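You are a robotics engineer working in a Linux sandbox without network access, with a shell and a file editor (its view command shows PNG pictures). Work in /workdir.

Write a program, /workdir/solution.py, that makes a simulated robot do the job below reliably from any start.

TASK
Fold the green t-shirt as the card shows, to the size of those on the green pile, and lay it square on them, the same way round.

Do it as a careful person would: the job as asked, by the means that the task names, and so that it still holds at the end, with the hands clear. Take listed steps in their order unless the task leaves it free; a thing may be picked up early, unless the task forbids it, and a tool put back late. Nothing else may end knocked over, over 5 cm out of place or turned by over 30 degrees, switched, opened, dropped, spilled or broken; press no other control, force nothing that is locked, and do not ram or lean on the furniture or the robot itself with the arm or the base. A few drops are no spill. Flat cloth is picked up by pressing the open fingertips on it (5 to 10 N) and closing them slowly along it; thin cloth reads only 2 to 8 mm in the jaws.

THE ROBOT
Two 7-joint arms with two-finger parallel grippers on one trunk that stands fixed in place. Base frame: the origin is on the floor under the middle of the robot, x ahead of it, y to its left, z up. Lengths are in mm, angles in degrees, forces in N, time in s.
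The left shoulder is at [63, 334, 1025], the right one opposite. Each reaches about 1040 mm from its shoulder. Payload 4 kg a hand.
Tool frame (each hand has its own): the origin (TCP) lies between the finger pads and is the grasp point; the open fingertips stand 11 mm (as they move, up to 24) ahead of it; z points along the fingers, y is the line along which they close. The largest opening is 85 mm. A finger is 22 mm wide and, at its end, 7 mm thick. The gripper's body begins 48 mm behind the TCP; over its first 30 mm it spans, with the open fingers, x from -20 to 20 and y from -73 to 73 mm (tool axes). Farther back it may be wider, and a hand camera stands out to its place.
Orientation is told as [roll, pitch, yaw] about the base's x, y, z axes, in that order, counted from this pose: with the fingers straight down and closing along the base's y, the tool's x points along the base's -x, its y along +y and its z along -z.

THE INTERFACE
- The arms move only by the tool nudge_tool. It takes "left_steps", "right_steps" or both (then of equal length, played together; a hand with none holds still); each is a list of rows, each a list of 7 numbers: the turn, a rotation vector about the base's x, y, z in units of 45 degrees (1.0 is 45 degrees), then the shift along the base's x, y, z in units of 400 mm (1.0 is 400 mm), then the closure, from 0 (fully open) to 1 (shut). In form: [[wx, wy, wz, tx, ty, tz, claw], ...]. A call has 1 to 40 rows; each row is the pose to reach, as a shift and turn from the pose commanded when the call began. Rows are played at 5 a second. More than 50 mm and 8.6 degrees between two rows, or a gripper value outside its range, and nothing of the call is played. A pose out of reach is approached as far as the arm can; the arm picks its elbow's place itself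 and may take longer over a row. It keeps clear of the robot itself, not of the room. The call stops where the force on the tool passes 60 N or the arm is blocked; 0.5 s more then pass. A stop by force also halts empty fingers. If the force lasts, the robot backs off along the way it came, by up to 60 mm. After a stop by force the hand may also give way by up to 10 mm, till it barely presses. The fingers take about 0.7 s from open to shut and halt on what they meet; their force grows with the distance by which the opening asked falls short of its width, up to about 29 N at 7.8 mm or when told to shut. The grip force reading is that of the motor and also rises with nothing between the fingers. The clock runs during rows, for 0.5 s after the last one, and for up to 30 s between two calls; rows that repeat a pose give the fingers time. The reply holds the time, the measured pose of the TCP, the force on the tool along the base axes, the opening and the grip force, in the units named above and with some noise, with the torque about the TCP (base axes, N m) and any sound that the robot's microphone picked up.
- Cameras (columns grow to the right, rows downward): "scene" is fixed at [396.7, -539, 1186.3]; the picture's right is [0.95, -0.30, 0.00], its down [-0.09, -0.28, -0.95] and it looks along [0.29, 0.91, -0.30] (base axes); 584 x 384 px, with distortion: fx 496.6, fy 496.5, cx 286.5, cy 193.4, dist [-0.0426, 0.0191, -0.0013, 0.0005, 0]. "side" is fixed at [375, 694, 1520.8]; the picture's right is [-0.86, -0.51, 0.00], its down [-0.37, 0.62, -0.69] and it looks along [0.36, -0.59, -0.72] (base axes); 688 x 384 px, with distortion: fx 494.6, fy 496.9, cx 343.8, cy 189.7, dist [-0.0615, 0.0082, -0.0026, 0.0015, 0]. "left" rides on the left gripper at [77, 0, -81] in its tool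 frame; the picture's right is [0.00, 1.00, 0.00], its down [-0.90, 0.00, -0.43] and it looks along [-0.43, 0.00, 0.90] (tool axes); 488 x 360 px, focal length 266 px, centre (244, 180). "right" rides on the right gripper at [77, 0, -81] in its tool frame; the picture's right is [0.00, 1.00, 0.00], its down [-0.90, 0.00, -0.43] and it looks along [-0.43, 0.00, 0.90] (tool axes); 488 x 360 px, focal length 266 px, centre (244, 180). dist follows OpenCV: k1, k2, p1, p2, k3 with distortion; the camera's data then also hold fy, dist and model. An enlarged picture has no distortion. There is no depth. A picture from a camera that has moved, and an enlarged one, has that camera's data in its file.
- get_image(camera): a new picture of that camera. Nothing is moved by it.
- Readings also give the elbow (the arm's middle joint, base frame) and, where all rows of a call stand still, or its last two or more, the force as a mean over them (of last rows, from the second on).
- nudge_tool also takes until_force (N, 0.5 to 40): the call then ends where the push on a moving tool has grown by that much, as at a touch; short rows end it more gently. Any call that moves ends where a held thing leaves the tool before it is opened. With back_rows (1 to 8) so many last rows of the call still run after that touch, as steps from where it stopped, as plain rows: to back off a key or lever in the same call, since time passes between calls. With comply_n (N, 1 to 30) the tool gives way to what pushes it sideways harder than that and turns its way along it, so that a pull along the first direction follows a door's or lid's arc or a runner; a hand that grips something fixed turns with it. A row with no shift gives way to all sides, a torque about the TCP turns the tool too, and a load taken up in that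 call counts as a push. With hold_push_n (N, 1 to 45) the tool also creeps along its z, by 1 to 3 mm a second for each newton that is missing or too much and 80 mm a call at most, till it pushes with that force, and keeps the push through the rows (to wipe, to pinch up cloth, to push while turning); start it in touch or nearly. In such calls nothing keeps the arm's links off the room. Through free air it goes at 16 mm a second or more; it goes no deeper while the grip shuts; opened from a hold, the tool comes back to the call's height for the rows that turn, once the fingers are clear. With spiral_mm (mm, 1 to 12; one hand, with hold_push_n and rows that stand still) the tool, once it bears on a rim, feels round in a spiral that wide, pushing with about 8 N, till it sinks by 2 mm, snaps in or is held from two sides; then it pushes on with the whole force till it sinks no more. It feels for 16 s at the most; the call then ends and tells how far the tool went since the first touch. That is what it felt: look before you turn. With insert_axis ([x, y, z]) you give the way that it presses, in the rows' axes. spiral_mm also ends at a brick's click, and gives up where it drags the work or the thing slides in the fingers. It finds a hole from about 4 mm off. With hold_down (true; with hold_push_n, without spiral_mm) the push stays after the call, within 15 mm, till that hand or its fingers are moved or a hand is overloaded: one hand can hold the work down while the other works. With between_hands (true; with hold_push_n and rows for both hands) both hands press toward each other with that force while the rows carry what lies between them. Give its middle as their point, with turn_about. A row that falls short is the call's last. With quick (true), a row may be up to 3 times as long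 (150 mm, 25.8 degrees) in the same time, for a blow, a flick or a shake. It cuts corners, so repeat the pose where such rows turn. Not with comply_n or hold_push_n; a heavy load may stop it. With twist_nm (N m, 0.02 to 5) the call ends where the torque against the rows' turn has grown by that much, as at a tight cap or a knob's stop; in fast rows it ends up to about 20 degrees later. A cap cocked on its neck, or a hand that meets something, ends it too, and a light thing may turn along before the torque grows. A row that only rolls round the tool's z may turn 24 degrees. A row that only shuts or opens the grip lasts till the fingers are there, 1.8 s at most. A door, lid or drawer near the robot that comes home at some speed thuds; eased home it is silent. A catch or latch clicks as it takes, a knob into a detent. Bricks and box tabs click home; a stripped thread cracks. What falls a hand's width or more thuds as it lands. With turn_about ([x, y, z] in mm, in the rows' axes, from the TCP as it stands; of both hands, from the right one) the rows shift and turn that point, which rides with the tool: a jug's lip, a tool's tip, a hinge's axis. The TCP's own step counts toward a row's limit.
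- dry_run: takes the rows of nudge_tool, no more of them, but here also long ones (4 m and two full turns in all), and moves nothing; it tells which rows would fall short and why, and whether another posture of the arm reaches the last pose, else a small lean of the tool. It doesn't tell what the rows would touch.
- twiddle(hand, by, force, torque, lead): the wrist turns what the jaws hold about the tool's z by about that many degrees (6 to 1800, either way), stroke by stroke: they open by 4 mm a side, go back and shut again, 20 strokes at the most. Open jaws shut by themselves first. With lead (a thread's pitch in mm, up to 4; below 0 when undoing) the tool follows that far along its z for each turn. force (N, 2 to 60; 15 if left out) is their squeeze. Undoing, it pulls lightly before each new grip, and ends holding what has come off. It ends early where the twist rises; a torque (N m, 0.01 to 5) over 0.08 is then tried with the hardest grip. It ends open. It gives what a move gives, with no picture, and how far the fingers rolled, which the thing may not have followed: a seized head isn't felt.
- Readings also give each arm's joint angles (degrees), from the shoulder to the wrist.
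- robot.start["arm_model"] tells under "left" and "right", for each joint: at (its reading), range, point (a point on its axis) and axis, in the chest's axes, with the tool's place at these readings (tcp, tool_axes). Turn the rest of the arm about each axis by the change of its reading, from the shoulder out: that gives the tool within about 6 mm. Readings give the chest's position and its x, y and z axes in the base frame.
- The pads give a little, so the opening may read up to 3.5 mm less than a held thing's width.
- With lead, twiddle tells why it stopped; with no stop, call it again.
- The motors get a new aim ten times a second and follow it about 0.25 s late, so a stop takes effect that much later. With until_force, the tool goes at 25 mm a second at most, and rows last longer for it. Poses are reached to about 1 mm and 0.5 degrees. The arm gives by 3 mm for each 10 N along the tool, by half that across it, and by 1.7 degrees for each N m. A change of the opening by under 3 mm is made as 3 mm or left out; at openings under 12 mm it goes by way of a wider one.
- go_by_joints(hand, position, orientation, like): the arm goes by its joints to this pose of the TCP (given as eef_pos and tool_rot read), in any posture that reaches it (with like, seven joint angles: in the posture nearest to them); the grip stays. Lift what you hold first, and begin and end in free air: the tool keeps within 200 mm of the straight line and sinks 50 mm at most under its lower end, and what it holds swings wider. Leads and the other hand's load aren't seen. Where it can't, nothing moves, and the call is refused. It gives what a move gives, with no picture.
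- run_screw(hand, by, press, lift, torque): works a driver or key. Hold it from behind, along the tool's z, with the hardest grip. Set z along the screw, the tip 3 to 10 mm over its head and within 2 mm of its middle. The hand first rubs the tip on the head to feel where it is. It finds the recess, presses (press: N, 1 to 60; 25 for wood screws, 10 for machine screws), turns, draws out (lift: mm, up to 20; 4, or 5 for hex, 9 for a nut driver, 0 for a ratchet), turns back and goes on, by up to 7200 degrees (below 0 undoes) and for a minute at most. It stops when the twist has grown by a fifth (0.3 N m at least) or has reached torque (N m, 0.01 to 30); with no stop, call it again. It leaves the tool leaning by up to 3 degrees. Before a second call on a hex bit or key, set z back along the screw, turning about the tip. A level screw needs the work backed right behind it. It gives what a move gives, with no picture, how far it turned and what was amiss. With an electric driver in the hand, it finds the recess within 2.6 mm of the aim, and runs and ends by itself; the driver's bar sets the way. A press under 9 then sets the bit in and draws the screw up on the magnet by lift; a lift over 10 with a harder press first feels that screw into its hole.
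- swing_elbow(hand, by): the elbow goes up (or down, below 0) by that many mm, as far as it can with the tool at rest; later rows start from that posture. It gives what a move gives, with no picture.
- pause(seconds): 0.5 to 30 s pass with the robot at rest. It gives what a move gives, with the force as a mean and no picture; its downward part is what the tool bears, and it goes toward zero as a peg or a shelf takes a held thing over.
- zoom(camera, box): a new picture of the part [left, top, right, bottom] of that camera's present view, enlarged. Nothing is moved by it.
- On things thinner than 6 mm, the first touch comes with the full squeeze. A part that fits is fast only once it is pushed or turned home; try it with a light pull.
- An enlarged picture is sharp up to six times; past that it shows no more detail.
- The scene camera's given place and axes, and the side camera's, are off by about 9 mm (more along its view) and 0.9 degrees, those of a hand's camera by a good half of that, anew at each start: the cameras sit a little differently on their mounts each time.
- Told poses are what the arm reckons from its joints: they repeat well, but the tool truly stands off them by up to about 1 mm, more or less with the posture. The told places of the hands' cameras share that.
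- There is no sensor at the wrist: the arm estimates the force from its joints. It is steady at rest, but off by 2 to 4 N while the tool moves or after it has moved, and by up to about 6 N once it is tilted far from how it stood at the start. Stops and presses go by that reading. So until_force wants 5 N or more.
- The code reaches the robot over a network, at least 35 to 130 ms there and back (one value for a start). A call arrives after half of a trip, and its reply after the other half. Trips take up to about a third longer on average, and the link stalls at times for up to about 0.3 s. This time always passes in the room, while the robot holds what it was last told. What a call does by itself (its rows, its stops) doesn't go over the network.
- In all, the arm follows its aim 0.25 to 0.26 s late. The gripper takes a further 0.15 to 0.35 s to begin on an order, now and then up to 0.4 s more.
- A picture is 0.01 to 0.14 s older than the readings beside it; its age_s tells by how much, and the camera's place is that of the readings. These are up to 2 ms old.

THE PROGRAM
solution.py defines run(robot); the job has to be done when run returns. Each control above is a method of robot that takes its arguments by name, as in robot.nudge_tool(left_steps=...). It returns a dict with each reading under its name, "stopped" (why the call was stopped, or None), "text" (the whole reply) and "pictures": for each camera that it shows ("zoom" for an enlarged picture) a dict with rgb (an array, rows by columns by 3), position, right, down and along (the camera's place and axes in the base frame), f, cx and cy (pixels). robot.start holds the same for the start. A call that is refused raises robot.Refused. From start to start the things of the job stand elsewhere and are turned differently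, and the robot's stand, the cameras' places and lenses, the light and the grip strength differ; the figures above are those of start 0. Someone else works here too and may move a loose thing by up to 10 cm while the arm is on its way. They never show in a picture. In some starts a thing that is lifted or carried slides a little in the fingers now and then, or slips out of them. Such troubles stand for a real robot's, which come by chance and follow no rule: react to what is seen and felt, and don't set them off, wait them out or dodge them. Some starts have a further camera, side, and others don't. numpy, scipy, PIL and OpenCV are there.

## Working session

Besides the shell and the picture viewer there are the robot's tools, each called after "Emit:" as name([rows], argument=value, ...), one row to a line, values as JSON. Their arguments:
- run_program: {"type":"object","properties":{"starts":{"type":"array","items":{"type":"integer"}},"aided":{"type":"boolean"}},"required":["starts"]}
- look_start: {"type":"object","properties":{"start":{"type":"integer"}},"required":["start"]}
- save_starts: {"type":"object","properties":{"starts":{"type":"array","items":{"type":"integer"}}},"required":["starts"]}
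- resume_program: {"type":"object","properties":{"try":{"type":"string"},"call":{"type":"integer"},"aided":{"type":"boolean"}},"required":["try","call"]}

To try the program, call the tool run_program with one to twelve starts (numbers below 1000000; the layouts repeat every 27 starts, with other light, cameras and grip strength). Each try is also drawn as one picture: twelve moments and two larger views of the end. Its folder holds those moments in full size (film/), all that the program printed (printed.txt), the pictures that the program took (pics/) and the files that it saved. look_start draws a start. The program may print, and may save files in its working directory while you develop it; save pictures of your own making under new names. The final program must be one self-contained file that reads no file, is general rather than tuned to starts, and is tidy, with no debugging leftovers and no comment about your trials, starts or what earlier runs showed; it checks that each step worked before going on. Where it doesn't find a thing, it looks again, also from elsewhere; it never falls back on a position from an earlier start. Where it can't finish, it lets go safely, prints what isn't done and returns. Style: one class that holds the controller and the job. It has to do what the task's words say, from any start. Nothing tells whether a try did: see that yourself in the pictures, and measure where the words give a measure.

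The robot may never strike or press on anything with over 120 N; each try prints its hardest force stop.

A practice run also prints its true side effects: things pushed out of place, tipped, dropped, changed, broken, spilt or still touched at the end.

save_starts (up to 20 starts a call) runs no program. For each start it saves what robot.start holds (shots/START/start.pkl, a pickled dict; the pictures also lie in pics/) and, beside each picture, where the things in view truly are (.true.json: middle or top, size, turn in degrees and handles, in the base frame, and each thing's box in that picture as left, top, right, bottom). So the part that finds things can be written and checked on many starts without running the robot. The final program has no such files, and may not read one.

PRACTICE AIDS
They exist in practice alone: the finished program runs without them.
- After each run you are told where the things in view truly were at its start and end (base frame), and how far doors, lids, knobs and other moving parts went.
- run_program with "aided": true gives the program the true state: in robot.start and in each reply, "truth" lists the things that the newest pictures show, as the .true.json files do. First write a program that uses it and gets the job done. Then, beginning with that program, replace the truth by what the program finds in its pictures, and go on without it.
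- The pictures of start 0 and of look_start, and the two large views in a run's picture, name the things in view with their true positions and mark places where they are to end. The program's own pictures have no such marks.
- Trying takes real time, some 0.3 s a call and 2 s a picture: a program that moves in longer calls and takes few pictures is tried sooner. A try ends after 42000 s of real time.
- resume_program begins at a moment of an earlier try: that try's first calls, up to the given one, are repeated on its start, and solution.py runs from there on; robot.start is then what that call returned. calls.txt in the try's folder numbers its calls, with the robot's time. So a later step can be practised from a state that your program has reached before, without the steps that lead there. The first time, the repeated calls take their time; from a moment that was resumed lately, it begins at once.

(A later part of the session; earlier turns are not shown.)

```bash
cd /workdir; sed -n 1,480p dev/core.py
```

```text
"""Folds the green t-shirt as its card shows and lays it on the pile.

Lengths are in mm and angles in degrees. A hand's pose is
[x, y, height, heading, tilt_x, tilt_y, opening]: the place of the fingertips
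over the table, the direction of the ridge that they pinch up, the way they
lean, and the opening asked. A step that fails raises RuntimeError.
"""
import cv2
import numpy as np
from scipy.optimize import least_squares
from scipy.spatial import cKDTree
from scipy.spatial.transform import Rotation

HANDS = ("left", "right")
SHOULDER = {"left": np.array([63.0, 334, 1025]), "right": np.array([63.0, -334, 1025])}
REACH = 706       # shoulder to wrist, with the elbow a little bent
TOOL = 310        # wrist to TCP
TIP = 23.5        # TCP to the tips of nearly shut fingers
PARKED = {"left": [480, 620, 300, 10, 15, 3, 85], "right": [420, -430, 290, 0, 15, 0, 85]}

# Top views: corner, size in pixels and mm a pixel.
CORNER, SIZE, STEP = np.array([400.0, -420]), (470, 840), 1.5

# One side of the spread shirt: u runs from the middle to the sleeve, v from the neck to the hem.
NECK = [(-52, 0), (-25, 10), (0, 13), (25, 10), (52, 0)]
SHOULDER_SEAM, SLEEVE_TIP, CUFF_END, ARMPIT = (137, 38), (253, 105), (200, 182), (162, 168)
HEM_CORNER = (158, 420)
PATTERN = {
    "neck": NECK + [SHOULDER_SEAM],
    "sleeve": [SHOULDER_SEAM, SLEEVE_TIP, CUFF_END, ARMPIT],
    "side": [ARMPIT, HEM_CORNER],
    "hem": [HEM_CORNER, (-50, HEM_CORNER[1])],
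}


def unit(degrees):
    return np.array([np.cos(np.radians(degrees)), np.sin(np.radians(degrees))])


def bearing(vector):
    return np.degrees(np.arctan2(vector[1], vector[0]))


def normed(vector):
    return vector / np.linalg.norm(vector, axis=-1, keepdims=True)


def turning(degrees):
    return np.column_stack([unit(degrees), unit(degrees + 90)])


def nearest_turn(angle, to, period=360):
    """The angle, give or take whole periods, that lies nearest to another."""
    return to + (angle - to + period / 2) % period - period / 2


def disc(radius):
    return cv2.getStructuringElement(cv2.MORPH_ELLIPSE, (2 * round(radius / STEP) + 1,) * 2)


def points_of(mask):
    return np.argwhere(mask)[:, ::-1] * STEP + CORNER


class ShirtFolder:
    JAW = 26              # openings for pinching up a side, the hem and the last fold
    HEM_JAW = 32
    TURN_JAW = 44
    HEM_ROLL = 7
    SKEW = 12             # the shirt is spread this much askew, its collar farther off
    DRAG_FROM = 230
    DROP = 70
    SIDE_LOOP = 6         # length that the bend of a fold takes up
    SPRING = (4, 4)       # what the packet gains in length and width as it is turned over
    LAYER = 3
    SHORT = 5
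    END_DEPTH = 5
    HEM_LOOP = 0
    HEM_WIPE = 26
    HEM_INSET = 17
    TURN_INSET = 30
    TURN_LEAN = 30
    TURN_SPEED = 235
    NEAR_LOOP = 19
    TURN_HEIGHT = 17
    WIPE = 22
    TURN_OPEN = 44
    TURN_WIPE = 16
    TURN_TILT = 25
    FRICTION = 0.7        # of cloth on the table
    PATIENCE = 800        # seconds after which a poor fold is no longer done again
    TIME_LIMIT = 1300

    def __init__(self, robot):
        self.robot = robot
        self.reply = robot.start
        self.table = 740.0
        self.mount = np.zeros(6)
        self.pose = {hand: np.array([0, 0, 0, 0, 0, 0, 85.0]) for hand in HANDS}
        self.pile = self.pile_top = self.edge = self.blocked = None
        self.stage = "unprepared"     # what was last done to the shirt
        self.misses = 0               # how often stretching has shown nothing to go by
        self.collar = None            # the way its collar points once the sides are in

    # ------------------------------------------------------------ arms

    @staticmethod
    def tool_axes(poses):
        poses = np.atleast_2d(poses)
        tilt = np.column_stack([poses[:, 5], -poses[:, 4], 0 * poses[:, 0]])
        spin = poses[:, 3:4] * [0, 0, 1]
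        turn = Rotation.from_rotvec(tilt, degrees=True) * Rotation.from_rotvec(spin, degrees=True)
        return turn.as_matrix() * [1, -1, -1]

    def tcp(self, poses):
        """Where the TCP stands when the lowest part of the fingertips is at the pose."""
        poses = np.atleast_2d(poses)
        axes = self.tool_axes(poses)
        rise = axes[:, 2, 0]
        place = poses[:, :3] - TIP * axes[:, :, 2]
        place[:, :2] += 11 * np.clip(rise / 0.35, -1, 1)[:, None] * axes[:, :2, 0]
        place[:, 2] += self.table + 11 * abs(rise) + (poses[:, 6] / 2 + 3) * abs(axes[:, 2, 1])
        return place

    def reaches(self, hand, poses):
        wrist = self.tcp(poses) - TOOL * self.tool_axes(poses)[:, :, 2]
        return np.linalg.norm(wrist - SHOULDER[hand], axis=1) <= REACH

    def within_reach(self, hand, poses):
        """The poses, with the fingers leaning away from the shoulder as far as is needed."""
        poses = np.array(poses)
        lean = np.zeros_like(poses)
        most = np.clip(62 + poses[:, 2] / 8, 0, 85) - np.linalg.norm(poses[:, 4:6], axis=1)
        lean[:, 4:6] = most.clip(0)[:, None] * normed(poses[:, :2] - SHOULDER[hand][:2])
        lean[self.reaches(hand, poses)] = 0
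        for _ in range(8):
            lean /= 2
            poses += lean * ~self.reaches(hand, poses + lean)[:, None]
        return poses + lean

    @staticmethod
    def outward(hand, point):
        return bearing(point[:2] - SHOULDER[hand][:2])

    def at(self, hand, point=None, height=None, heading=None, tilt=None, opening=None):
        """The hand's present pose, with the given parts changed."""
        pose = self.pose[hand].copy()
        for part, value in ((slice(2), point), (2, height), (3, heading), (slice(4, 6), tilt), (6, opening)):
            if value is not None:
                pose[part] = value
        return pose

    def read_poses(self):
        for hand, pose in self.pose.items():
            turn = Rotation.from_euler("xyz", self.reply[hand + "_tool_rot"], degrees=True)
            axes = turn.as_matrix() * [-1, 1, -1]
            along = axes[:, 2]
            lean = np.degrees(np.arccos(np.clip(-along[2], -1, 1)))
            pose[4:6] = lean * unit(bearing(along))
            level = self.tool_axes(pose)[0].T @ axes
            pose[3] -= bearing(level[:, 0])
            pose[:3] += self.reply[hand + "_eef_pos"] - self.tcp(pose)[0]

    def play(self, rows, **options):
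        """Plays rows of poses; tells why they were stopped, or None."""
        done, total = 0, len(next(iter(rows.values())))
        while done < total:
            steps, count = {}, 40
            for hand, poses in rows.items():
                poses, now = np.array(poses[done:done + 40]), self.pose[hand]
                turns = Rotation.from_matrix(self.tool_axes(poses) @ self.tool_axes(now)[0].T)
                steps[hand] = np.column_stack([turns.as_rotvec(degrees=True) / 45,
                                               (self.tcp(poses) - self.tcp(now)) / 400,
                                               np.clip(1 - poses[:, 6] / 85, 0, 1)])
                count = min(count, len(poses), *np.flatnonzero(turns.magnitude() > 2.9))
            self.reply = self.robot.nudge_tool(
                **{hand + "_steps": steps[hand][:count].tolist() for hand in rows}, **options)
            done += count
            for hand in rows:
                self.pose[hand] = np.array(rows[hand][done - 1])
            self.read_poses()
            if self.reply["stopped"]:
                return self.reply["stopped"]
            if any(np.linalg.norm(self.pose[hand][:2] - rows[hand][done - 1][:2]) > 25 for hand in rows):
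                return "a hand fell short of its way"
        return None

    def move(self, ways, speed=235, rest=0, **options):
        """Takes the hands through their poses, in step with each other."""
        ways = {hand: np.vstack([self.pose[hand], way]) for hand, way in ways.items()}
        rows = {hand: [] for hand in ways}
        share = np.linspace(0, 1, 25)
        for leg in range(len(next(iter(ways.values()))) - 1):
            paths, cost = {}, np.full(len(share) - 1, 1e-6)
            for hand, way in ways.items():
                path = self.within_reach(hand, way[leg] + share[:, None] * (way[leg + 1] - way[leg]))
                if leg == 0:
                    path[0] = way[0]
                axes = self.tool_axes(path)
                turn = Rotation.from_matrix(axes[1:] @ axes[:-1].transpose(0, 2, 1)).magnitude()
                shift = np.linalg.norm(np.diff(self.tcp(path), axis=0), axis=1)
                cost = np.maximum(cost, np.maximum(np.degrees(turn) / 8.2, shift * 5 / speed))
                paths[hand] = path
            cost = np.r_[0, np.cumsum(cost)]
            marks = np.linspace(0, cost[-1], int(np.ceil(cost[-1])) + 1)[1:]
            for hand, path in paths.items():
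                rows[hand] += list(np.column_stack([np.interp(marks, cost, part) for part in path.T]))
        stop = self.play({hand: row + row[-1:] * rest for hand, row in rows.items()}, **options)
        if stop and "until_force" not in options:
            raise RuntimeError(stop)
        self.check_hold()
        return stop

    def check_hold(self):
        if any(self.pose[hand][6] == 0 and self.reply[hand + "_opening"] < 1 for hand in HANDS):
            raise RuntimeError("a hand holds no cloth")

    def level_pose(self, hand, point, heading, inward, opening, lean=0, roll=0):
        """A pose with both fingertips down, as near to the heading as the arm reaches.

        With a roll, the finger on the inward side stands a little higher.
        """
        outward = self.outward(hand, point)
        heading = nearest_turn(heading, outward, 180)
        for limit in (48, 57):
            for steered in np.linspace(heading, outward, 13):
                aside = roll * unit(steered + 90) * np.sign(unit(steered + 90) @ inward)
                poses = np.array([[*point, 50, steered, *(more * unit(steered) + aside), opening]
                                  for more in range(lean, limit)])
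                good = self.reaches(hand, poses) & self.reaches(hand, poses * [1, 1, 0, 1, 1, 1, 1])
                if good.any():
                    return poses[good.argmax()]
        raise RuntimeError("the shirt lies out of reach")

    def pinch(self, grips, opening, height, right_lean=0, roll=0):
        """Presses the open fingertips on the cloth, at about that height, and shuts them slowly along it.

        grips gives for each hand a point, a heading and the direction into the cloth.
        The finger on that side stays where it is, and the other one comes to it.
        """
        poses = {hand: self.level_pose(hand, *grip, opening, right_lean * (hand == "right"), roll)
                 for hand, grip in grips.items()}
        for rises, speed in (((120, 25), 235), ((0,), 70)):
            self.move({hand: [[*pose[:2], height + rise, *pose[3:]] for rise in rises]
                       for hand, pose in poses.items()}, speed)
        rows = {}
        for hand, (_, _, inward) in grips.items():
            now = self.pose[hand]
            closing = unit(now[3] + 90)
            sweep = (closing @ inward) * closing * opening / 2
            shut = np.clip((np.arange(13) - 3) / 6, 0, 1)     # the fingers follow a row later than the arm
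            rows[hand] = [self.at(hand, now[:2] + shut[row] * sweep + 0.5 * (row % 2) * unit(now[3]),
                                  opening=opening * (1 - shut[row + 1])) for row in range(12)]
        self.play(rows, hold_push_n=6, insert_axis=[0, 0, -1])
        self.check_hold()
        self.move({hand: self.at(hand, height=self.pose[hand][2] + 14) for hand in grips}, 70)

    def touch(self, point, height):
        """Feels down from a height with the left hand; gives the height of what it meets."""
        heading = self.outward("left", point)
        self.move({"left": [[*point, height + more, heading, 0, 0, 20] for more in (100, 0)]})
        if not self.move({"left": self.at("left", height=height - 75)}, until_force=6):
            raise RuntimeError("there is nothing to be felt")
        return self.pose["left"][2] + 0.3

    def release(self, wipes, opening=None):
        """Opens the hands, strokes the pinched edges flat along the given vectors and rises."""
        self.move({hand: self.at(hand, opening=opening or self.JAW) for hand in wipes}, rest=1)
        self.move({hand: [self.pose[hand] + [*(part * np.asarray(wipe, float)), rise, 0, 0, 0, 0]
                          for part, rise in ((0.5, 0), (1, 2), (1.2, 20), (1.2, 60))] for hand, wipe in wipes.items()})

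    def withdraw(self, left):
        """Takes both hands up and away, the left one to where it looks."""
        self.move({hand: [self.at(hand, height=max(self.pose[hand][2], 130)), goal]
                   for hand, goal in zip(HANDS, (left, PARKED["right"]))}, rest=1)

    def lay_along(self, hand, first, last):
        """Lifts what a hand holds until it hangs, and lays it on the table from one y to another."""
        way = [self.at(hand, height=self.pose[hand][2] + 60)]
        for share, height in ((0, 570), (0, 530), (0.33, 400), (0.57, 275), (0.8, 150), (1, 15)):
            point = np.array([self.edge + 140, first + share * (last - first)])
            heading = self.outward(hand, point)
            way.append([*point, height, heading, *(min(height / 13, 40) * unit(heading)), 0])
        self.stage = "heaped"
        self.move({hand: way})
        self.release({hand: (0, 0)}, 34)
        self.stage = "shaken"

    def back_off(self):
        """Shifts both hands up and toward their shoulders, without turning them."""
        steps = {hand: np.r_[-10 * unit(self.outward(hand, self.pose[hand])), 30, np.zeros(4)] for hand in HANDS}
        self.play({hand: [self.pose[hand] + row * steps[hand] for row in (1, 2, 3)] for hand in HANDS})

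    def raise_arms(self):
        """Brings the arms into the posture that they work in."""
        for hand, position, like in (("right", [430, -200, 1050], [20, 15, 0, 90, 0, 70, 0]),
                                     ("left", [503, 400, 1150], [0, 20, 0, 83, 0, 68, 0])):
            self.reply = self.robot.go_by_joints(hand=hand, position=position, orientation=[0, 0, 180], like=like)
        self.read_poses()

    def let_go(self):
        """Opens the hands; what one of them still holds up is first laid on the free table."""
        shut = [hand for hand in HANDS if self.pose[hand][6] == 0]
        holding = [hand for hand in shut if self.reply[hand + "_opening"] > 1 and self.pose[hand][2] > 30]
        if holding:
            hand, other = holding[0], HANDS[holding[0] == "left"]
            self.move({other: self.at(other, opening=50)}, rest=4)
            self.move({other: [self.at(other, height=max(self.pose[other][2], 130)), PARKED[other]]})
            self.move({hand: self.at(hand, height=max(self.pose[hand][2], 400))})
            self.lay_along(hand, 330, 600 if hand == "left" else 330)
        elif shut:
            self.release({hand: (0, 0) for hand in shut}, 50)

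    # ------------------------------------------------------------ sight

    @staticmethod
    def view_pose(x, y, height, heading, lean):
        return [x, y, height, heading, *(lean * unit(heading)), 85]

    def look(self, pose=None):
        if pose is not None:
            self.withdraw(pose)
        return self.robot.get_image(camera="left")["pictures"]["left"]

    @staticmethod
    def camera(picture, mount):
        """The hand camera's true axes and place, given how it sits on its mount."""
        axes = np.column_stack([picture["right"], picture["down"], picture["along"]])
        return axes @ Rotation.from_rotvec(mount[:3], degrees=True).as_matrix(), picture["position"] + axes @ mount[3:]

    def calibrate(self, pictures):
        """Finds the mount that makes the pictures agree."""
        sift, found, pairs = cv2.SIFT_create(500, contrastThreshold=0.02), [], []
        for picture in pictures:
            grey = cv2.cvtColor(np.ascontiguousarray(picture["rgb"]), cv2.COLOR_RGB2GRAY)
            spots, marks = sift.detectAndCompute(grey[:round(0.62 * len(grey))], None)
            rays = [[*((np.add(spot.pt, 0.25) - (picture["cx"], picture["cy"])) / picture["f"]), 1] for spot in spots]
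            for other, (other_rays, other_marks) in enumerate(found):
                if min(len(rays), len(other_rays)) > 1:
                    pairs += [(len(found), other, rays[best.queryIdx], other_rays[best.trainIdx])
                              for best, second in cv2.BFMatcher().knnMatch(marks, other_marks, k=2)
                              if best.distance < 0.75 * second.distance]
            found.append((rays, marks))
        if len(pairs) < 10:
            return
        first, second, ray, other_ray = map(np.array, zip(*pairs))

        def meet(mount):
            axes, places = map(np.array, zip(*(self.camera(picture, mount) for picture in pictures)))
            a, b = np.einsum("nij,nj->ni", axes[first], ray), np.einsum("nij,nj->ni", axes[second], other_ray)
            base, normal = places[second] - places[first], np.cross(a, b)
            square = (normal ** 2).sum(1)
            s, t = ((np.cross(base, way) * normal).sum(1) / square for way in (b, a))
            miss = (base * normal).sum(1) / np.sqrt(square) * pictures[0]["f"] / np.hypot(s, t)
            return miss, np.minimum(s, t)

        for limit in (10, 2, 1):
            miss, depth = meet(self.mount)
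            keep = (abs(miss) < limit) & (depth > 150) & (depth < 1600)
            self.mount = least_squares(lambda mount: np.r_[meet(mount)[0][keep], mount / [2, 2, 2, 20, 20, 20]],
                                       self.mount, loss="soft_l1", f_scale=0.3).x

    def colours(self, picture, height):
        """Masks of the green, the white and the bare table, as seen from straight above."""
        axes, place = self.camera(picture, self.mount)
        lens = [[picture["f"], 0, picture["cx"] - 0.5], [0, picture["f"], picture["cy"] - 0.5], [0, 0, 1]]
        plane = np.column_stack([[STEP, 0, 0], [0, STEP, 0], [*CORNER, self.table + height] - place])
        top = cv2.warpPerspective(np.asarray(picture["rgb"], np.float32) + 6, lens @ axes.T @ plane, SIZE,
                                  flags=cv2.INTER_LINEAR | cv2.WARP_INVERSE_MAP)
        seen = top.min(2) > 5
        red, green, blue = np.log(cv2.GaussianBlur(top, (0, 0), 0.8) + 0.1).transpose(2, 0, 1)
        greenness, blueness = green - red, blue - green
        bare = seen & (greenness < 0.15) & (blueness < -0.3)
        greenness -= np.median(greenness[bare])
        blueness -= np.median(blueness[bare])
        cloth = seen & (greenness > 0.27) & (blueness < 0.42)
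        white = seen & ~cloth & (blueness > 0.28) & (green > np.median(green[bare]) - 0.35)
        return cloth, white, seen & ~cloth & (blueness < 0.22)

    def garments(self, picture, height, without=None):
        """The green things that lie on the table, the largest first."""
        cloth, white, bare = self.colours(picture, height)
        if without is not None:
            cloth &= ~without
        count, labels, stats, _ = cv2.connectedComponentsWithStats(
            cv2.morphologyEx(cloth.astype(np.uint8), cv2.MORPH_OPEN, disc(1.5)))
        found = []
        for label in range(1, count):
            if stats[label, cv2.CC_STAT_AREA] * STEP ** 2 < 1500:
                continue
            mask = (labels == label).astype(np.uint8)
            if bare[cv2.dilate(mask, disc(12)) > cv2.dilate(mask, disc(6))].mean() < 0.2:
                continue
            hull = cv2.fillConvexPoly(np.zeros_like(mask), cv2.convexHull(cv2.findNonZero(mask)), 1)
            printed = cv2.morphologyEx(white & hull, cv2.MORPH_OPEN, disc(1.5))
            border = max(cv2.findContours(mask | cv2.dilate(printed, disc(1.5)), cv2.RETR_EXTERNAL,
                                          cv2.CHAIN_APPROX_NONE)[0], key=cv2.contourArea)
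            cv2.fillPoly(mask, [border], 1)
            outline = border[::2, 0] * STEP + CORNER
            tangent = np.roll(outline, -2, 0) - np.roll(outline, 2, 0) + 1e-6
            normals = normed(tangent[:, ::-1] * [1, -1]) * np.sign(cv2.contourArea(border, True))
            inside = points_of(mask)
            found.append({"mask": mask, "inside": inside, "centre": inside.mean(0), "area": len(inside) * STEP ** 2,
                          "outline": outline + normals * STEP / 2, "normals": normals,
                          "print": points_of(printed & mask)})
        return sorted(found, key=lambda garment: -garment["area"])

    @staticmethod
    def measure(garment, axis):
        """The rectangle of a folded garment whose collar points about along the axis."""
        outline, normals = garment["outline"], garment["normals"]
        for _ in range(3):
            across = turning(90) @ axis
            along, aside = outline @ axis, outline @ across
            middle = (along > along.min() + 15) & (along < along.max() - 30)
            sides = [middle & (normals @ across * side > 0.8) for side in (1, -1)]
            bottom = (normals @ axis < -0.8) & (along < along.mean())
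            if min(part.sum() for part in (*sides, bottom)) < 8:
                return None
            slope = np.mean([np.polyfit(along[side], aside[side], 1)[0] for side in sides])
            axis = normed(axis + slope * across)
        left, right = (np.median(aside[side]) for side in sides)
        top, foot = along.max(), np.median(along[bottom])
        box = {"axis": axis, "across": across, "width": left - right, "length": top - foot,
               "middle": axis * (top + foot) / 2 + across * (left + right) / 2,
               "out": max(aside.max() - left, right - aside.min(), foot - along.min())}
        return {**garment, **box, "fill": garment["area"] / (box["width"] * box["length"])}

    def as_folded(self, garment):
        """The garment's rectangle if it lies folded with its print on top, else None."""
        if len(garment["print"]) * STEP ** 2 < 800:
            return None
        corners = cv2.boxPoints(cv2.minAreaRect(garment["outline"].astype(np.float32)))
        ways = normed(np.roll(corners, 1, 0) - corners)
        box = self.measure(garment, ways[np.argmax(ways @ (garment["centre"] - garment["print"].mean(0)))])
        return box if box and box["fill"] > 0.85 and box["out"] < 20 else None

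    def pile_view(self, point):
        """A pose from which the hand camera looks straight down on a point."""
        heading = self.outward("left", point)
        return self.view_pose(*(point - 70 * unit(heading)), 340, heading, 25)

    def find_pile(self, pictures=()):
        """Measures the pile from straight above, after a search if it is not where it was."""
        def piles(picture):
            return list(filter(None, map(self.as_folded, self.garments(picture, 0.7 * (self.pile_top or 40)))))

        guesses = [self.pile["middle"]] if self.pile else [
            pile["middle"] for picture in pictures for pile in piles(picture)]
        for guess in [*guesses[:2], (700, -100), (700, 150), (650, -250), (700, 450)]:
            point = np.array(guess, float)
            for _ in range(2):
                seen = piles(self.look(self.pile_view(point)))
                if not seen:
                    break
                pile = min(seen, key=lambda pile: np.linalg.norm(pile["middle"] - point))
                if np.linalg.norm(pile["middle"] - point) < 35:
                    self.pile = pile
                    return
                point = pile["middle"]
        raise RuntimeError("no pile is to be seen")

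    def map_table(self, pictures):
        """Finds the table's near edge and what stands on the table behind the work."""
        edges, self.blocked = [], np.empty((0, 2))
        for picture in pictures:
            _, white, bare = self.colours(picture, 0)
            bare = cv2.morphologyEx(bare.astype(np.uint8), cv2.MORPH_OPEN, disc(15))
            edges += list(bare.argmax(1)[bare.any(1)] * STEP + CORNER[0])
            card = cv2.morphologyEx(white.astype(np.uint8), cv2.MORPH_CLOSE, disc(6))
            for garment in self.garments(picture, 0):
                card &= ~garment["mask"]
            self.blocked = np.vstack([self.blocked, points_of(cv2.morphologyEx(card, cv2.MORPH_OPEN, disc(9)))[::7]])
        self.edge = np.percentile(edges, 30)
        self.blocked = self.blocked[(self.blocked[:, 0] > self.edge + 150) & (self.blocked[:, 1] < 760)]

    def room(self, y, margin):
        """How far out the table is free around y."""
        return self.blocked[abs(self.blocked[:, 1] - y) < margin, 0].min(initial=1200)
```

```bash
cd /workdir; sed -n 480,960p dev/core.py
```

```text
    def survey(self, height):
        """The shirt as seen from above, or None; looks from elsewhere if it is not wholly in view."""
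        pile = cv2.dilate(self.pile["mask"], disc(14)) > 0
        for y in (430, 170, -100):
            found = self.garments(self.look(self.view_pose(610, y, 440, 0, 15)), height, pile)
            if found and found[0]["area"] > 8000 and found[0]["outline"][:, 1].min() > y - 420:
                return found[0]
        return None

    @staticmethod
    def match(shirt, points, normals, place):
        """The nearest of the outline's points to each point of a shape at a place, and how well it fits."""
        if "tree" not in shirt:
            shirt["tree"] = cKDTree(np.column_stack([shirt["outline"], 20 * shirt["normals"]]))
        origin, axes = place
        gap, index = shirt["tree"].query(np.column_stack([origin + points @ axes.T, 20 * normals @ axes.T]))
        return index, np.exp(-(gap / 13) ** 2)

    def fit(self, shirt, points, normals, place):
        """Shifts and turns a shape from a rough place, its origin and axes, on to the outline."""
        origin, axes = place
        for _ in range(12):
            index, weight = self.match(shirt, points, normals, (origin, axes))
            placed, normal = origin + points @ axes.T, shirt["normals"][index]
            pivot = placed.mean(0)
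            rows = np.column_stack([normal, ((placed - pivot) @ turning(90).T * normal).sum(1) / 100])
            miss = ((shirt["outline"][index] - placed) * normal).sum(1)
            step = np.linalg.solve(rows.T * weight @ rows + 0.1 * np.eye(3), rows.T * weight @ miss)
            turn = turning(np.degrees(step[2] / 100))
            origin, axes = pivot + step[:2] + turn @ (origin - pivot), turn @ axes
        return origin, axes

    def find_side(self, shirt):
        """Fits one side of the pattern to the outline.

        Gives its origin, its axes u and v as columns, how well each part fits,
        and where the sleeve's tip lies.
        """
        points, normals, parts = [], [], []
        for part, corners in PATTERN.items():
            for a, b in zip(np.array(corners[:-1], float), np.array(corners[1:], float)):
                count = max(2, round(np.linalg.norm(b - a) / (7 if part == "sleeve" else 12)))
                points += [a + (b - a) * (i + 0.5) / count for i in range(count)]
                normals += [turning(-90) @ normed(b - a)] * count
                parts += [part] * count
        points, normals, parts = map(np.array, (points, normals, parts))

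        def weights(place, chosen=slice(None)):
            return self.match(shirt, points[chosen], normals[chosen], place)[1]

        sleeve, guesses = parts == "sleeve", []
        for mirror in (np.eye(2), np.diag([-1.0, 1])):
            for anchor in (*np.flatnonzero(sleeve)[[10, 25]], np.flatnonzero(parts == "side")[10]):
                for point, normal in zip(shirt["outline"][::2], shirt["normals"][::2]):
                    axes = turning(bearing(normal) - bearing(mirror @ normals[anchor])) @ mirror
                    guesses.append((point - axes @ points[anchor], axes))
        guesses.sort(key=lambda guess: -weights(guess, slice(None, None, 2)).sum())
        place = max((self.fit(shirt, points, normals, guess) for guess in guesses[:15]),
                    key=lambda place: weights(place).sum())
        side = {"origin": place[0], "axes": place[1], **{part: weights(place, parts == part).mean() for part in PATTERN}}
        origin, axes = self.fit(shirt, points[sleeve], normals[sleeve], place)
        return {**side, "sleeve": weights((origin, axes), sleeve).mean(), "tip": origin + axes @ SLEEVE_TIP}

    def follow(self, strip, shift):
        """Where the strip's collar end has been drawn to: a shift and a turn, from the rough shift."""
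        axis = strip["axis"]
        top = (strip["outline"] @ axis).max()
        end = strip["outline"] @ axis > top - 140
        points, normals = strip["outline"][end], strip["normals"][end]
        for seen in self.garments(self.look(), 5):
            if np.linalg.norm(seen["inside"] - points.mean(0) - shift, axis=1).min() < 20:
                place = self.fit(seen, points, normals, (axis * ((seen["outline"] @ axis).max() - top), np.eye(2)))
                if self.match(seen, points, normals, place)[1].mean() > 0.5:
                    return place
        raise RuntimeError("the collar is not to be seen")

    def misfit(self):
        """How far the edges and the collar of the shirt on the pile are from those of the pile."""
        pile, picture = self.pile, self.look(self.pile_view(self.pile["middle"]))
        edges, top = (min(self.garments(picture, self.pile_top + more), default=None,
                          key=lambda seen: np.linalg.norm(seen["centre"] - pile["middle"])) for more in (15, 27))
        if not (edges and top and 0.7 < len(top["print"]) / len(pile["print"]) < 1.3):
            return np.inf
        frame = np.column_stack([pile["axis"], pile["across"]])
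        beyond = abs((edges["outline"] - pile["middle"]) @ frame) - [pile["length"] / 2, pile["width"] / 2]
        ours, theirs = top["print"].mean(0), pile["print"].mean(0)
        tree = cKDTree(pile["print"] - theirs)
        turn = min(range(-180, 180, 2),
                   key=lambda turn: (tree.query((top["print"][::4] - ours) @ turning(turn))[0] ** 2).mean())
        neck = pile["middle"] + pile["axis"] * (pile["length"] / 2 - 13) - theirs
        return max(beyond.max(), *abs((ours + turning(turn) @ neck - theirs - neck) @ frame))

    @staticmethod
    def corner(shirt, near, direction, radius=45):
        """The outermost point along a direction near a place, and the way into the cloth there."""
        outline, inside = shirt["outline"], shirt["inside"]
        away = np.linalg.norm(outline - near, axis=1)
        close = outline[away < away.min() + radius]
        reach = close @ direction
        point = close[reach > reach.max() - 2].mean(0)
        return point, normed(inside[np.linalg.norm(inside - point, axis=1) < 35].mean(0) - point)

    def end(self, shirt, direction):
        return self.corner(shirt, shirt["centre"] + 600 * direction, direction)

    def lobe(self, shirt):
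        """The end of the largest piece that stands out from a heap, and the way into it."""
        mask = shirt["mask"]
        depth = cv2.distanceTransform(mask, cv2.DIST_L2, 5)
        core = depth > 0.7 * depth.max()
        beyond = cv2.distanceTransform((~core).astype(np.uint8), cv2.DIST_L2, 5) - 0.7 * depth.max()
        beyond = np.clip(beyond, 0, None) * mask
        count, labels = cv2.connectedComponents((beyond > 2).astype(np.uint8))
        if count < 2:
            return self.end(shirt, unit(180))
        best = labels == 1 + np.argmax([beyond[labels == label].sum() for label in range(1, count)])
        end = points_of(best & (beyond > 0.7 * beyond[best].max())).mean(0)
        return self.corner(shirt, end, normed(end - shirt["centre"]))

    # ------------------------------------------------------------ the job

    def prepare(self):
        """Raises the arms, sets the camera right and finds the table and the pile."""
        self.raise_arms()
        views = [(520, 400, 460, 0, 35), (570, 240, 435, -45, 45), (640, 70, 295, -85, 30),
                 (650, -75, 345, -35, 25), (610, 0, 295, 55, 28), (625, 170, 385, 0, 15)]
        pictures = [self.look(self.view_pose(*view)) for view in views]
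        self.calibrate(pictures)
        self.map_table([pictures[0], pictures[-1]])
        bare = self.colours(pictures[0], 0)[2].astype(np.uint8)
        free = points_of(cv2.erode(cv2.morphologyEx(bare, cv2.MORPH_CLOSE, disc(5)), disc(70)))
        if not len(free):
            raise RuntimeError("there is no room on the table")
        self.table += self.touch(free[np.linalg.norm(free - (600, 500), axis=1).argmin()], 35)
        self.read_poses()
        self.find_pile(pictures[::-1])
        self.pile_top = self.touch(self.pile["middle"], 80)
        self.stage = "heaped"

    def on_table(self, point, inward):
        """The point, moved into the cloth until the table is under it."""
        if inward[0] > 0.3:
            return point + inward * max(0, self.edge + 8 - point[0]) / inward[0]
        return point

    def shake_out(self, end, inward, depth, course=(160, 700)):
        """Lifts the shirt by one end until it hangs, and lays it out along the table."""
        self.pinch({"left": (self.on_table(end + depth * inward, inward), bearing(inward), np.zeros(2))}, 40, 6)
        self.lay_along("left", *course)

    def take_off_pile(self):
        """Lifts the shirt off the pile and lays it out along the table."""
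        point = self.pile["middle"] + self.pile["axis"] * self.pile["length"] / 4
        self.pinch({"left": (point, self.outward("left", point), np.zeros(2))}, 50, self.pile_top + 14)
        self.stage = "heaped"
        self.move({"left": self.at("left", height=330)})
        self.lay_along("left", 160, 700)
        self.find_pile()

    def stretch_out(self, shirt):
        """Takes the long-drawn shirt by both ends, pulls it taut and draws it on to the table."""
        grips = {}
        for hand, way, depth in zip(HANDS, ([0, 1], [0, -1]), (14, self.END_DEPTH)):
            end, inward = self.end(shirt, np.array(way))
            grips[hand] = (self.on_table(end + depth * inward, inward), bearing(inward), np.zeros(2))
        self.pinch(grips, 30, 4)
        right_y = max(150, self.pile["outline"][:, 1].max() + 80)
        span = np.linalg.norm(grips["left"][0] - grips["right"][0])

        def both(x, height, span, skew=0):
            places = np.array([x, right_y]) + span * unit(90 - skew), np.array([x, right_y])
            return {hand: [*place, height, self.outward(hand, place), *(15 * unit(self.outward(hand, place))), 0]
                    for hand, place in zip(HANDS, places)}

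        def through(*stations):
            return {hand: [station[hand] for station in stations] for hand in HANDS}

        taut = np.clip(460, span, span + 45)
        end = min(self.edge + 315, self.room(right_y, 110) - 45)
        self.move(through({hand: self.at(hand, height=60) for hand in HANDS}, both(self.edge + 20, 370, span),
                          both(self.edge - 10, 370, taut)), rest=2)
        self.move(through(both(self.edge - 30, 280, taut), both(self.edge + 100, 110, taut - 10, 3),
                          both(end, 8, taut - 25, 7)))
        self.release({hand: (0, 0) for hand in HANDS}, 30)
        self.stage = "stretched"

    def sleeve_tip(self, shirt, side):
        return self.corner(shirt, side["tip"], normed(side["axes"] @ [1, -0.2]), 20)

    def hem_corner(self, shirt, side):
        return self.corner(shirt, side["origin"] + side["axes"] @ HEM_CORNER, normed(side["axes"] @ [1, 1.3]), 90)

    def side_grips(self, shirt, side):
        """Where to take one side: by the sleeve's tip and by the corner of the hem."""
        u, v = side["axes"].T
        tip, inward = self.sleeve_tip(shirt, side)
        hem, into_hem = self.hem_corner(shirt, side)
        return {"left": (self.on_table(tip + 11 * inward, inward), bearing(v), -u),
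                "right": (self.on_table(hem + 15 * into_hem, into_hem), bearing(v), -u)}

    def carried(self, hand, change, place):
        """The hand's heading once the cloth that it holds has been turned or flipped by a matrix."""
        return nearest_turn(bearing(change @ unit(self.pose[hand][3])), self.outward(hand, place))

    def arc(self, hand, hinge, start, offset, heading, angles, height, tilt=(0, 0)):
        """Poses that swing a flap's held point from start over the hinge, to a given offset from its mirror place."""
        radius, now = np.linalg.norm(start - hinge), self.pose[hand]
        poses = []
        for angle in angles:
            share, (out, up) = angle / 180, unit(angle)
            point = hinge + (start - hinge) * out + share * offset
            turned = (angle - angles[0]) / (180 - angles[0])
            poses.append([*point, 0.85 * radius * up + 3 + share * (height - 3),
                          heading[0] + turned * (heading[1] - heading[0]), *(share * np.asarray(tilt, float)), now[6]])
        return poses

    def flap_offset(self, hand, bend, v):
        """A side flap loses some width in its bend, and is laid a little short of the hem."""
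        return bend - self.SHORT * v * (hand == "right")

    def trailing(self, height, length):
        """How far ahead of its flat place cloth comes to lie when it is drawn from a height."""
        lifted = np.sqrt(height ** 2 * (1 + self.FRICTION ** 2) + 2 * self.FRICTION * height * length) - self.FRICTION * height
        pull = self.FRICTION * max(length - lifted, 1)
        return lifted - pull * np.arcsinh(lifted / pull)

    def spread(self, shirt, side):
        """Hangs the shirt by one side, draws it flat on to the table and folds that side in."""
        grips = self.side_grips(shirt, side)
        tip = side["tip"]
        self.pinch(grips, self.JAW, 2)
        held = {"left": np.subtract(SLEEVE_TIP, [np.linalg.norm(grips["left"][0] - tip) + self.JAW / 2, -3]),
                "right": np.subtract(HEM_CORNER, [10 + self.JAW / 2, 12])}
        u, v = unit(-self.SKEW), unit(-90 - self.SKEW)
        half = (self.pile["width"] - self.SPRING[1]) / 2
        origin = np.array([self.edge + 18 + SLEEVE_TIP[0] * u[0] - SLEEVE_TIP[1] * v[0], 715])
        hinges = origin + half * u + np.outer([100, 250, 400], v)
        origin[0] -= np.clip(max(x + 8 - self.room(y, 75) for x, y in hinges), 0, 25)
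        change = np.column_stack([-u, v]) @ side["axes"].T
        first = (self.edge - 20 - origin[0] - held["left"][1] * v[0]) / u[0]
        ways = {}
        for hand, (out, down) in held.items():
            line, lower = origin + down * v, self.DROP * (hand == "right")
            heading = self.carried(hand, change, line)
            way = [self.at(hand, self.pose[hand][:2] + 15 * grips[hand][2], 60)]
            for along, height, lean in ((first + 110, 540, 35), (first, 540, 35), (first, self.DRAG_FROM, 15)):
                place = line + along * u
                way.append([*place, height - lower, heading, *(lean * unit(self.outward(hand, place))), 0])
            height = out - half + 70
            drawn = out - self.trailing(height, 2 * out + 23) - (8 if hand == "left" else 18)
            way.append([*(line + drawn * u), height, heading, 0, 0, 0])
            ways[hand] = way + self.arc(hand, line + half * u, line + out * u, self.flap_offset(hand, self.SIDE_LOOP * u, v),
                                        (heading, heading), (110, 130, 150, 165, 180), 4 * self.LAYER, 20 * u)
        self.move(ways)
        self.release({hand: -self.WIPE * u for hand in HANDS})
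        self.stage = "spread"

    def far_fold(self, shirt, side):
        """The folded edge opposite the open side: its distance from the middle at neck and hem."""
        out, down = ((shirt["outline"] - side["origin"]) @ side["axes"]).T
        edge = (shirt["normals"] @ side["axes"][:, 0] < -0.7) & (down > 35) & (down < HEM_CORNER[1] - 15) & (out < 0)
        if edge.sum() < 40:
            return None
        line = np.polyfit(down[edge], -out[edge], 1)
        return np.polyval(line, [0, HEM_CORNER[1]]), abs(np.polyval(line, down[edge]) + out[edge]).max()

    def lies_ready(self, shirt, side):
        """Whether the shirt lies flat and face down, with its far side folded in."""
        fold = self.far_fold(shirt, side)
        return (fold is not None and len(shirt["print"]) * STEP ** 2 < 100
                and min(side[part] for part in PATTERN) > 0.5 and fold[1] < 12
                and (abs(fold[0] - self.pile["width"] / 2) < [self.tolerance() - 3, self.tolerance() + 3]).all())

    def open_out(self, shirt):
        """Takes the next step toward a shirt that lies face down with its sides in.

        Hung by a sleeve, laid out at the left and stretched by its ends, a shirt shows one whole side.
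        """
        side = self.find_side(shirt)
        wide = shirt["area"] > 68000
        flat = wide and min(side["sleeve"], side["side"]) > 0.6
        if flat and self.lies_ready(shirt, side):
            self.fold_side(shirt, side)
        elif self.stage == "shaken" and np.ptp(shirt["outline"][:, 1]) > 370:
            self.stretch_out(shirt)
        elif flat and self.can_take(shirt, side):
            self.spread(shirt, side)
        elif wide and side["sleeve"] > 0.82 and max(side["neck"], side["side"]) > 0.6:
            self.shake_out(*self.sleeve_tip(shirt, side), 16)
        elif wide and side["hem"] > 0.68 and side["side"] > 0.55:
            self.shake_out(*self.hem_corner(shirt, side), 16, (770, 240))
        else:
            self.shake_out(*self.loose_end(shirt))

    def loose_end(self, shirt):
        """An end by which to lift a shirt whose shape is not known, the way into it, and how deep to pinch."""
        if self.stage == "shaken":
            return *self.end(shirt, unit(-90)), 12
        if self.stage == "stretched":
            self.misses += 1
            return *self.end(shirt, unit(90 * self.misses)), 16
        end, inward = self.lobe(shirt)
        if np.linalg.norm(self.pile["outline"] - end - 24 * inward, axis=1).min() < 30:
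            end, inward = self.end(shirt, normed(shirt["centre"] - self.pile["middle"]))
        return end, inward, 24

    def can_take(self, shirt, side):
        """Whether both hands reach the side without crossing."""
        grips = self.side_grips(shirt, side)
        between = grips["left"][0] - grips["right"][0]
        return (between[1] > -60 and 250 < np.linalg.norm(between) < 400 and all(
            np.linalg.norm(grips[hand][0] - SHOULDER[hand][:2]) < 960 for hand in HANDS))

    def fold_side(self, shirt, side):
        """Folds the open side and its sleeve in, to the pile's width."""
        u, v = side["axes"].T
        width = self.pile["width"] - self.SPRING[1]
        hinge_out = np.clip(width - self.far_fold(shirt, side)[0], width / 2 - 15, width / 2 + 15)
        ends = side["origin"] + np.outer(hinge_out, u) + np.outer([0, HEM_CORNER[1]], v)
        along = normed(ends[1] - ends[0])
        mirror = 2 * np.outer(along, along) - np.eye(2)
        grips = self.side_grips(shirt, side)
        self.pinch(grips, self.JAW, 2)
        ways = {}
        for hand, (point, _, inward) in grips.items():
            start = point + inward * self.JAW / 2
            hinge = ends[0] + along * ((start - ends[0]) @ along)
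            heading = self.pose[hand][3], self.carried(hand, mirror, hinge)
            ways[hand] = self.arc(hand, hinge, start, self.flap_offset(hand, self.NEAR_LOOP * u, v), heading,
                                  (25, 45, 70, 90, 110, 135, 160, 180), (6 if hand == "left" else 4) * self.LAYER)
        self.move(ways)
        self.release({hand: -self.WIPE * u for hand in HANDS})
        self.stage, self.collar = "narrowed", -v

    def tolerance(self):
        """By how much a measure may be off: the card's figure at first, later nearly the job's."""
        return 17 if self.reply["time"] < self.PATIENCE / 2 else 23

    def folded_to(self, shirt, length):
        """The shirt's rectangle if it is a clean one of that length and the pile's width, else None."""
        box = self.measure(shirt, self.collar)
        if (box and max(abs(box["width"] - self.pile["width"]), abs(box["length"] - length), box["out"])
                < self.tolerance() and box["fill"] > 0.85):
            return box
        return None

    def end_grips(self, box, depth, inset):
        """Where to take the end of a rectangle that is away from the collar: at both corners."""
        axis, grips = box["axis"], {}
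        for hand, side in zip(HANDS, (-1, 1)):
            line = box["middle"] + side * (box["width"] / 2 - inset) * box["across"]
            close = box["outline"][abs((box["outline"] - line) @ box["across"]) < 9]
            end = max(((close - line) @ axis).min(), -box["length"] / 2 - 5)
            grips[hand] = (line + axis * (end + depth), bearing(box["across"]), axis)
        return grips

    def fold_hem(self, strip):
        """Draws the strip within reach of both hands and folds its hem up to the collar."""
        self.find_pile()
        axis = strip["axis"]
        grips = self.end_grips(strip, self.HEM_JAW / 2 - 3, self.HEM_INSET)
        self.pinch(grips, self.HEM_JAW, 4, right_lean=25, roll=self.HEM_ROLL)
        fold = strip["middle"] + axis * (strip["length"] / 2 - self.pile["length"] + self.SPRING[0])
        shift = -axis * max(0, fold[1] - max(150, self.pile["outline"][:, 1].max() + 85)) / axis[1]
        starts = {hand: grips[hand][0] + axis * self.HEM_JAW / 2 for hand in HANDS}
        mirror = np.eye(2) - 2 * np.outer(axis, axis)
        headings = {hand: (self.pose[hand][3], self.carried(hand, mirror, fold + shift)) for hand in HANDS}
        tilts = {"left": np.zeros(2), "right": 30 * unit(headings["right"][0])}

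        def swing(hand, shift, turn):
            hinge = starts[hand] + axis * ((fold - starts[hand]) @ axis)
            poses = self.arc(hand, shift + turn @ hinge, shift + turn @ starts[hand], self.HEM_LOOP * axis, headings[hand],
                             (70, 90, 110, 130, 150, 165, 180), 8 * self.LAYER)
            return [np.add(pose, [0, 0, 0, 0, *tilts[hand], 0]) for pose in poses]

        ways = {}
        for hand, start in starts.items():
            drawn = start + shift + axis * self.trailing(120, strip["length"])
            ways[hand] = [self.at(hand, height=30), self.at(hand, start + 0.4 * (drawn - start), 120, tilt=tilts[hand]),
                          self.at(hand, drawn, 120, tilt=tilts[hand]), *swing(hand, shift, np.eye(2))[:3]]
        self.move(ways)
        place = self.follow(strip, shift)
        self.move({hand: swing(hand, *place)[3:] for hand in HANDS})
        self.release({hand: self.HEM_WIPE * axis for hand in HANDS}, self.HEM_JAW)
        self.stage = "folded"

    def turn_over(self, packet):
        """Hangs the packet by its fold and lays it on the pile, print up."""
        self.find_pile()
        pile, axis, length = self.pile, packet["axis"], packet["length"]
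        self.pinch(self.end_grips(packet, self.TURN_JAW / 2 - 5, self.TURN_INSET), self.TURN_JAW, 11, self.TURN_LEAN)
        left, right = (self.pose[hand][:2] for hand in HANDS)
        middle, inset = (left + right) / 2, self.TURN_JAW / 2
        goal = pile["middle"] - pile["axis"] * (length / 2 - inset)
        turn = nearest_turn(bearing(pile["across"]) - bearing(left - right), 90)
        hang = length - inset
        high = self.pile_top + hang + 27
        lifted, over = middle + 0.45 * hang * axis, goal + (hang + 35) * pile["axis"]
        stations = [(middle + 20 * axis, 45, 0), (lifted, hang, 0)]
        stations += [(lifted + share * (over - lifted), high, share) for share in (0.1, 0.3, 0.5, 0.7, 0.85, 1)]
        stations += [(goal + share * (over - goal), self.pile_top + self.TURN_HEIGHT + share * (hang - 5 - self.TURN_HEIGHT), 1)
                     for share in (1, 0.5, 0.1, 0)]
        ways = {}
        for hand in HANDS:
            now, ways[hand] = self.pose[hand], []
            for place, height, share in stations:
                spin = turning(share * turn)
                point = place + spin @ (now[:2] - middle)
                heading = min(now[3] + share * turn, self.outward(hand, point) + 140)
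                ways[hand].append([*point, height, heading, *(spin @ now[4:6] + self.TURN_TILT * share * pile["axis"]), 0])
        self.move({hand: way[:8] for hand, way in ways.items()}, self.TURN_SPEED)
        self.move({hand: way[8:] for hand, way in ways.items()}, speed=150)
        self.release({hand: -self.TURN_WIPE * pile["axis"] for hand in HANDS}, self.TURN_OPEN)
        self.stage = "laid"

    def step(self):
        """Looks at how far the job has come and takes its next step."""
        if self.stage == "unprepared":
            self.prepare()
        if self.stage == "laid":
            misfit = self.misfit()
            if misfit < self.tolerance():
                self.stage = "done"
            elif self.reply["time"] < self.PATIENCE:
                self.take_off_pile()
            else:
                self.stage = "askew"
            return
        shirt = self.survey({"narrowed": 8, "folded": 15}.get(self.stage, 4))
        if shirt is None:
            self.take_off_pile()
        elif self.stage == "folded" and (packet := self.folded_to(shirt, self.pile["length"])):
            self.turn_over(packet)
        elif self.stage == "narrowed" and (strip := self.folded_to(shirt, HEM_CORNER[1])):
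            self.fold_hem(strip)
        else:
            self.open_out(shirt)

    def clear_hands(self):
        """Lets go and takes the arms back, also where one of them is stuck."""
        for action in (self.let_go, self.let_go, self.back_off, self.raise_arms):
            try:
                action()
            except (RuntimeError, self.robot.Refused) as trouble:
                print("While clearing the hands:", trouble)

    def work(self):
        for _ in range(50):
            if self.stage in ("done", "askew") or self.reply["time"] > self.TIME_LIMIT:
                break
            try:
                self.step()
            except (RuntimeError, self.robot.Refused) as trouble:
                print("Looking again:", trouble)
                self.clear_hands()
        if self.stage == "done":
            print("Done: the shirt lies folded on the pile.")
            return
        self.clear_hands()
        print("Not done: the shirt is not", "square" if self.stage == "askew" else "folded and laid", "on the pile.")


def run(robot):
    ShirtFolder(robot).work()
```

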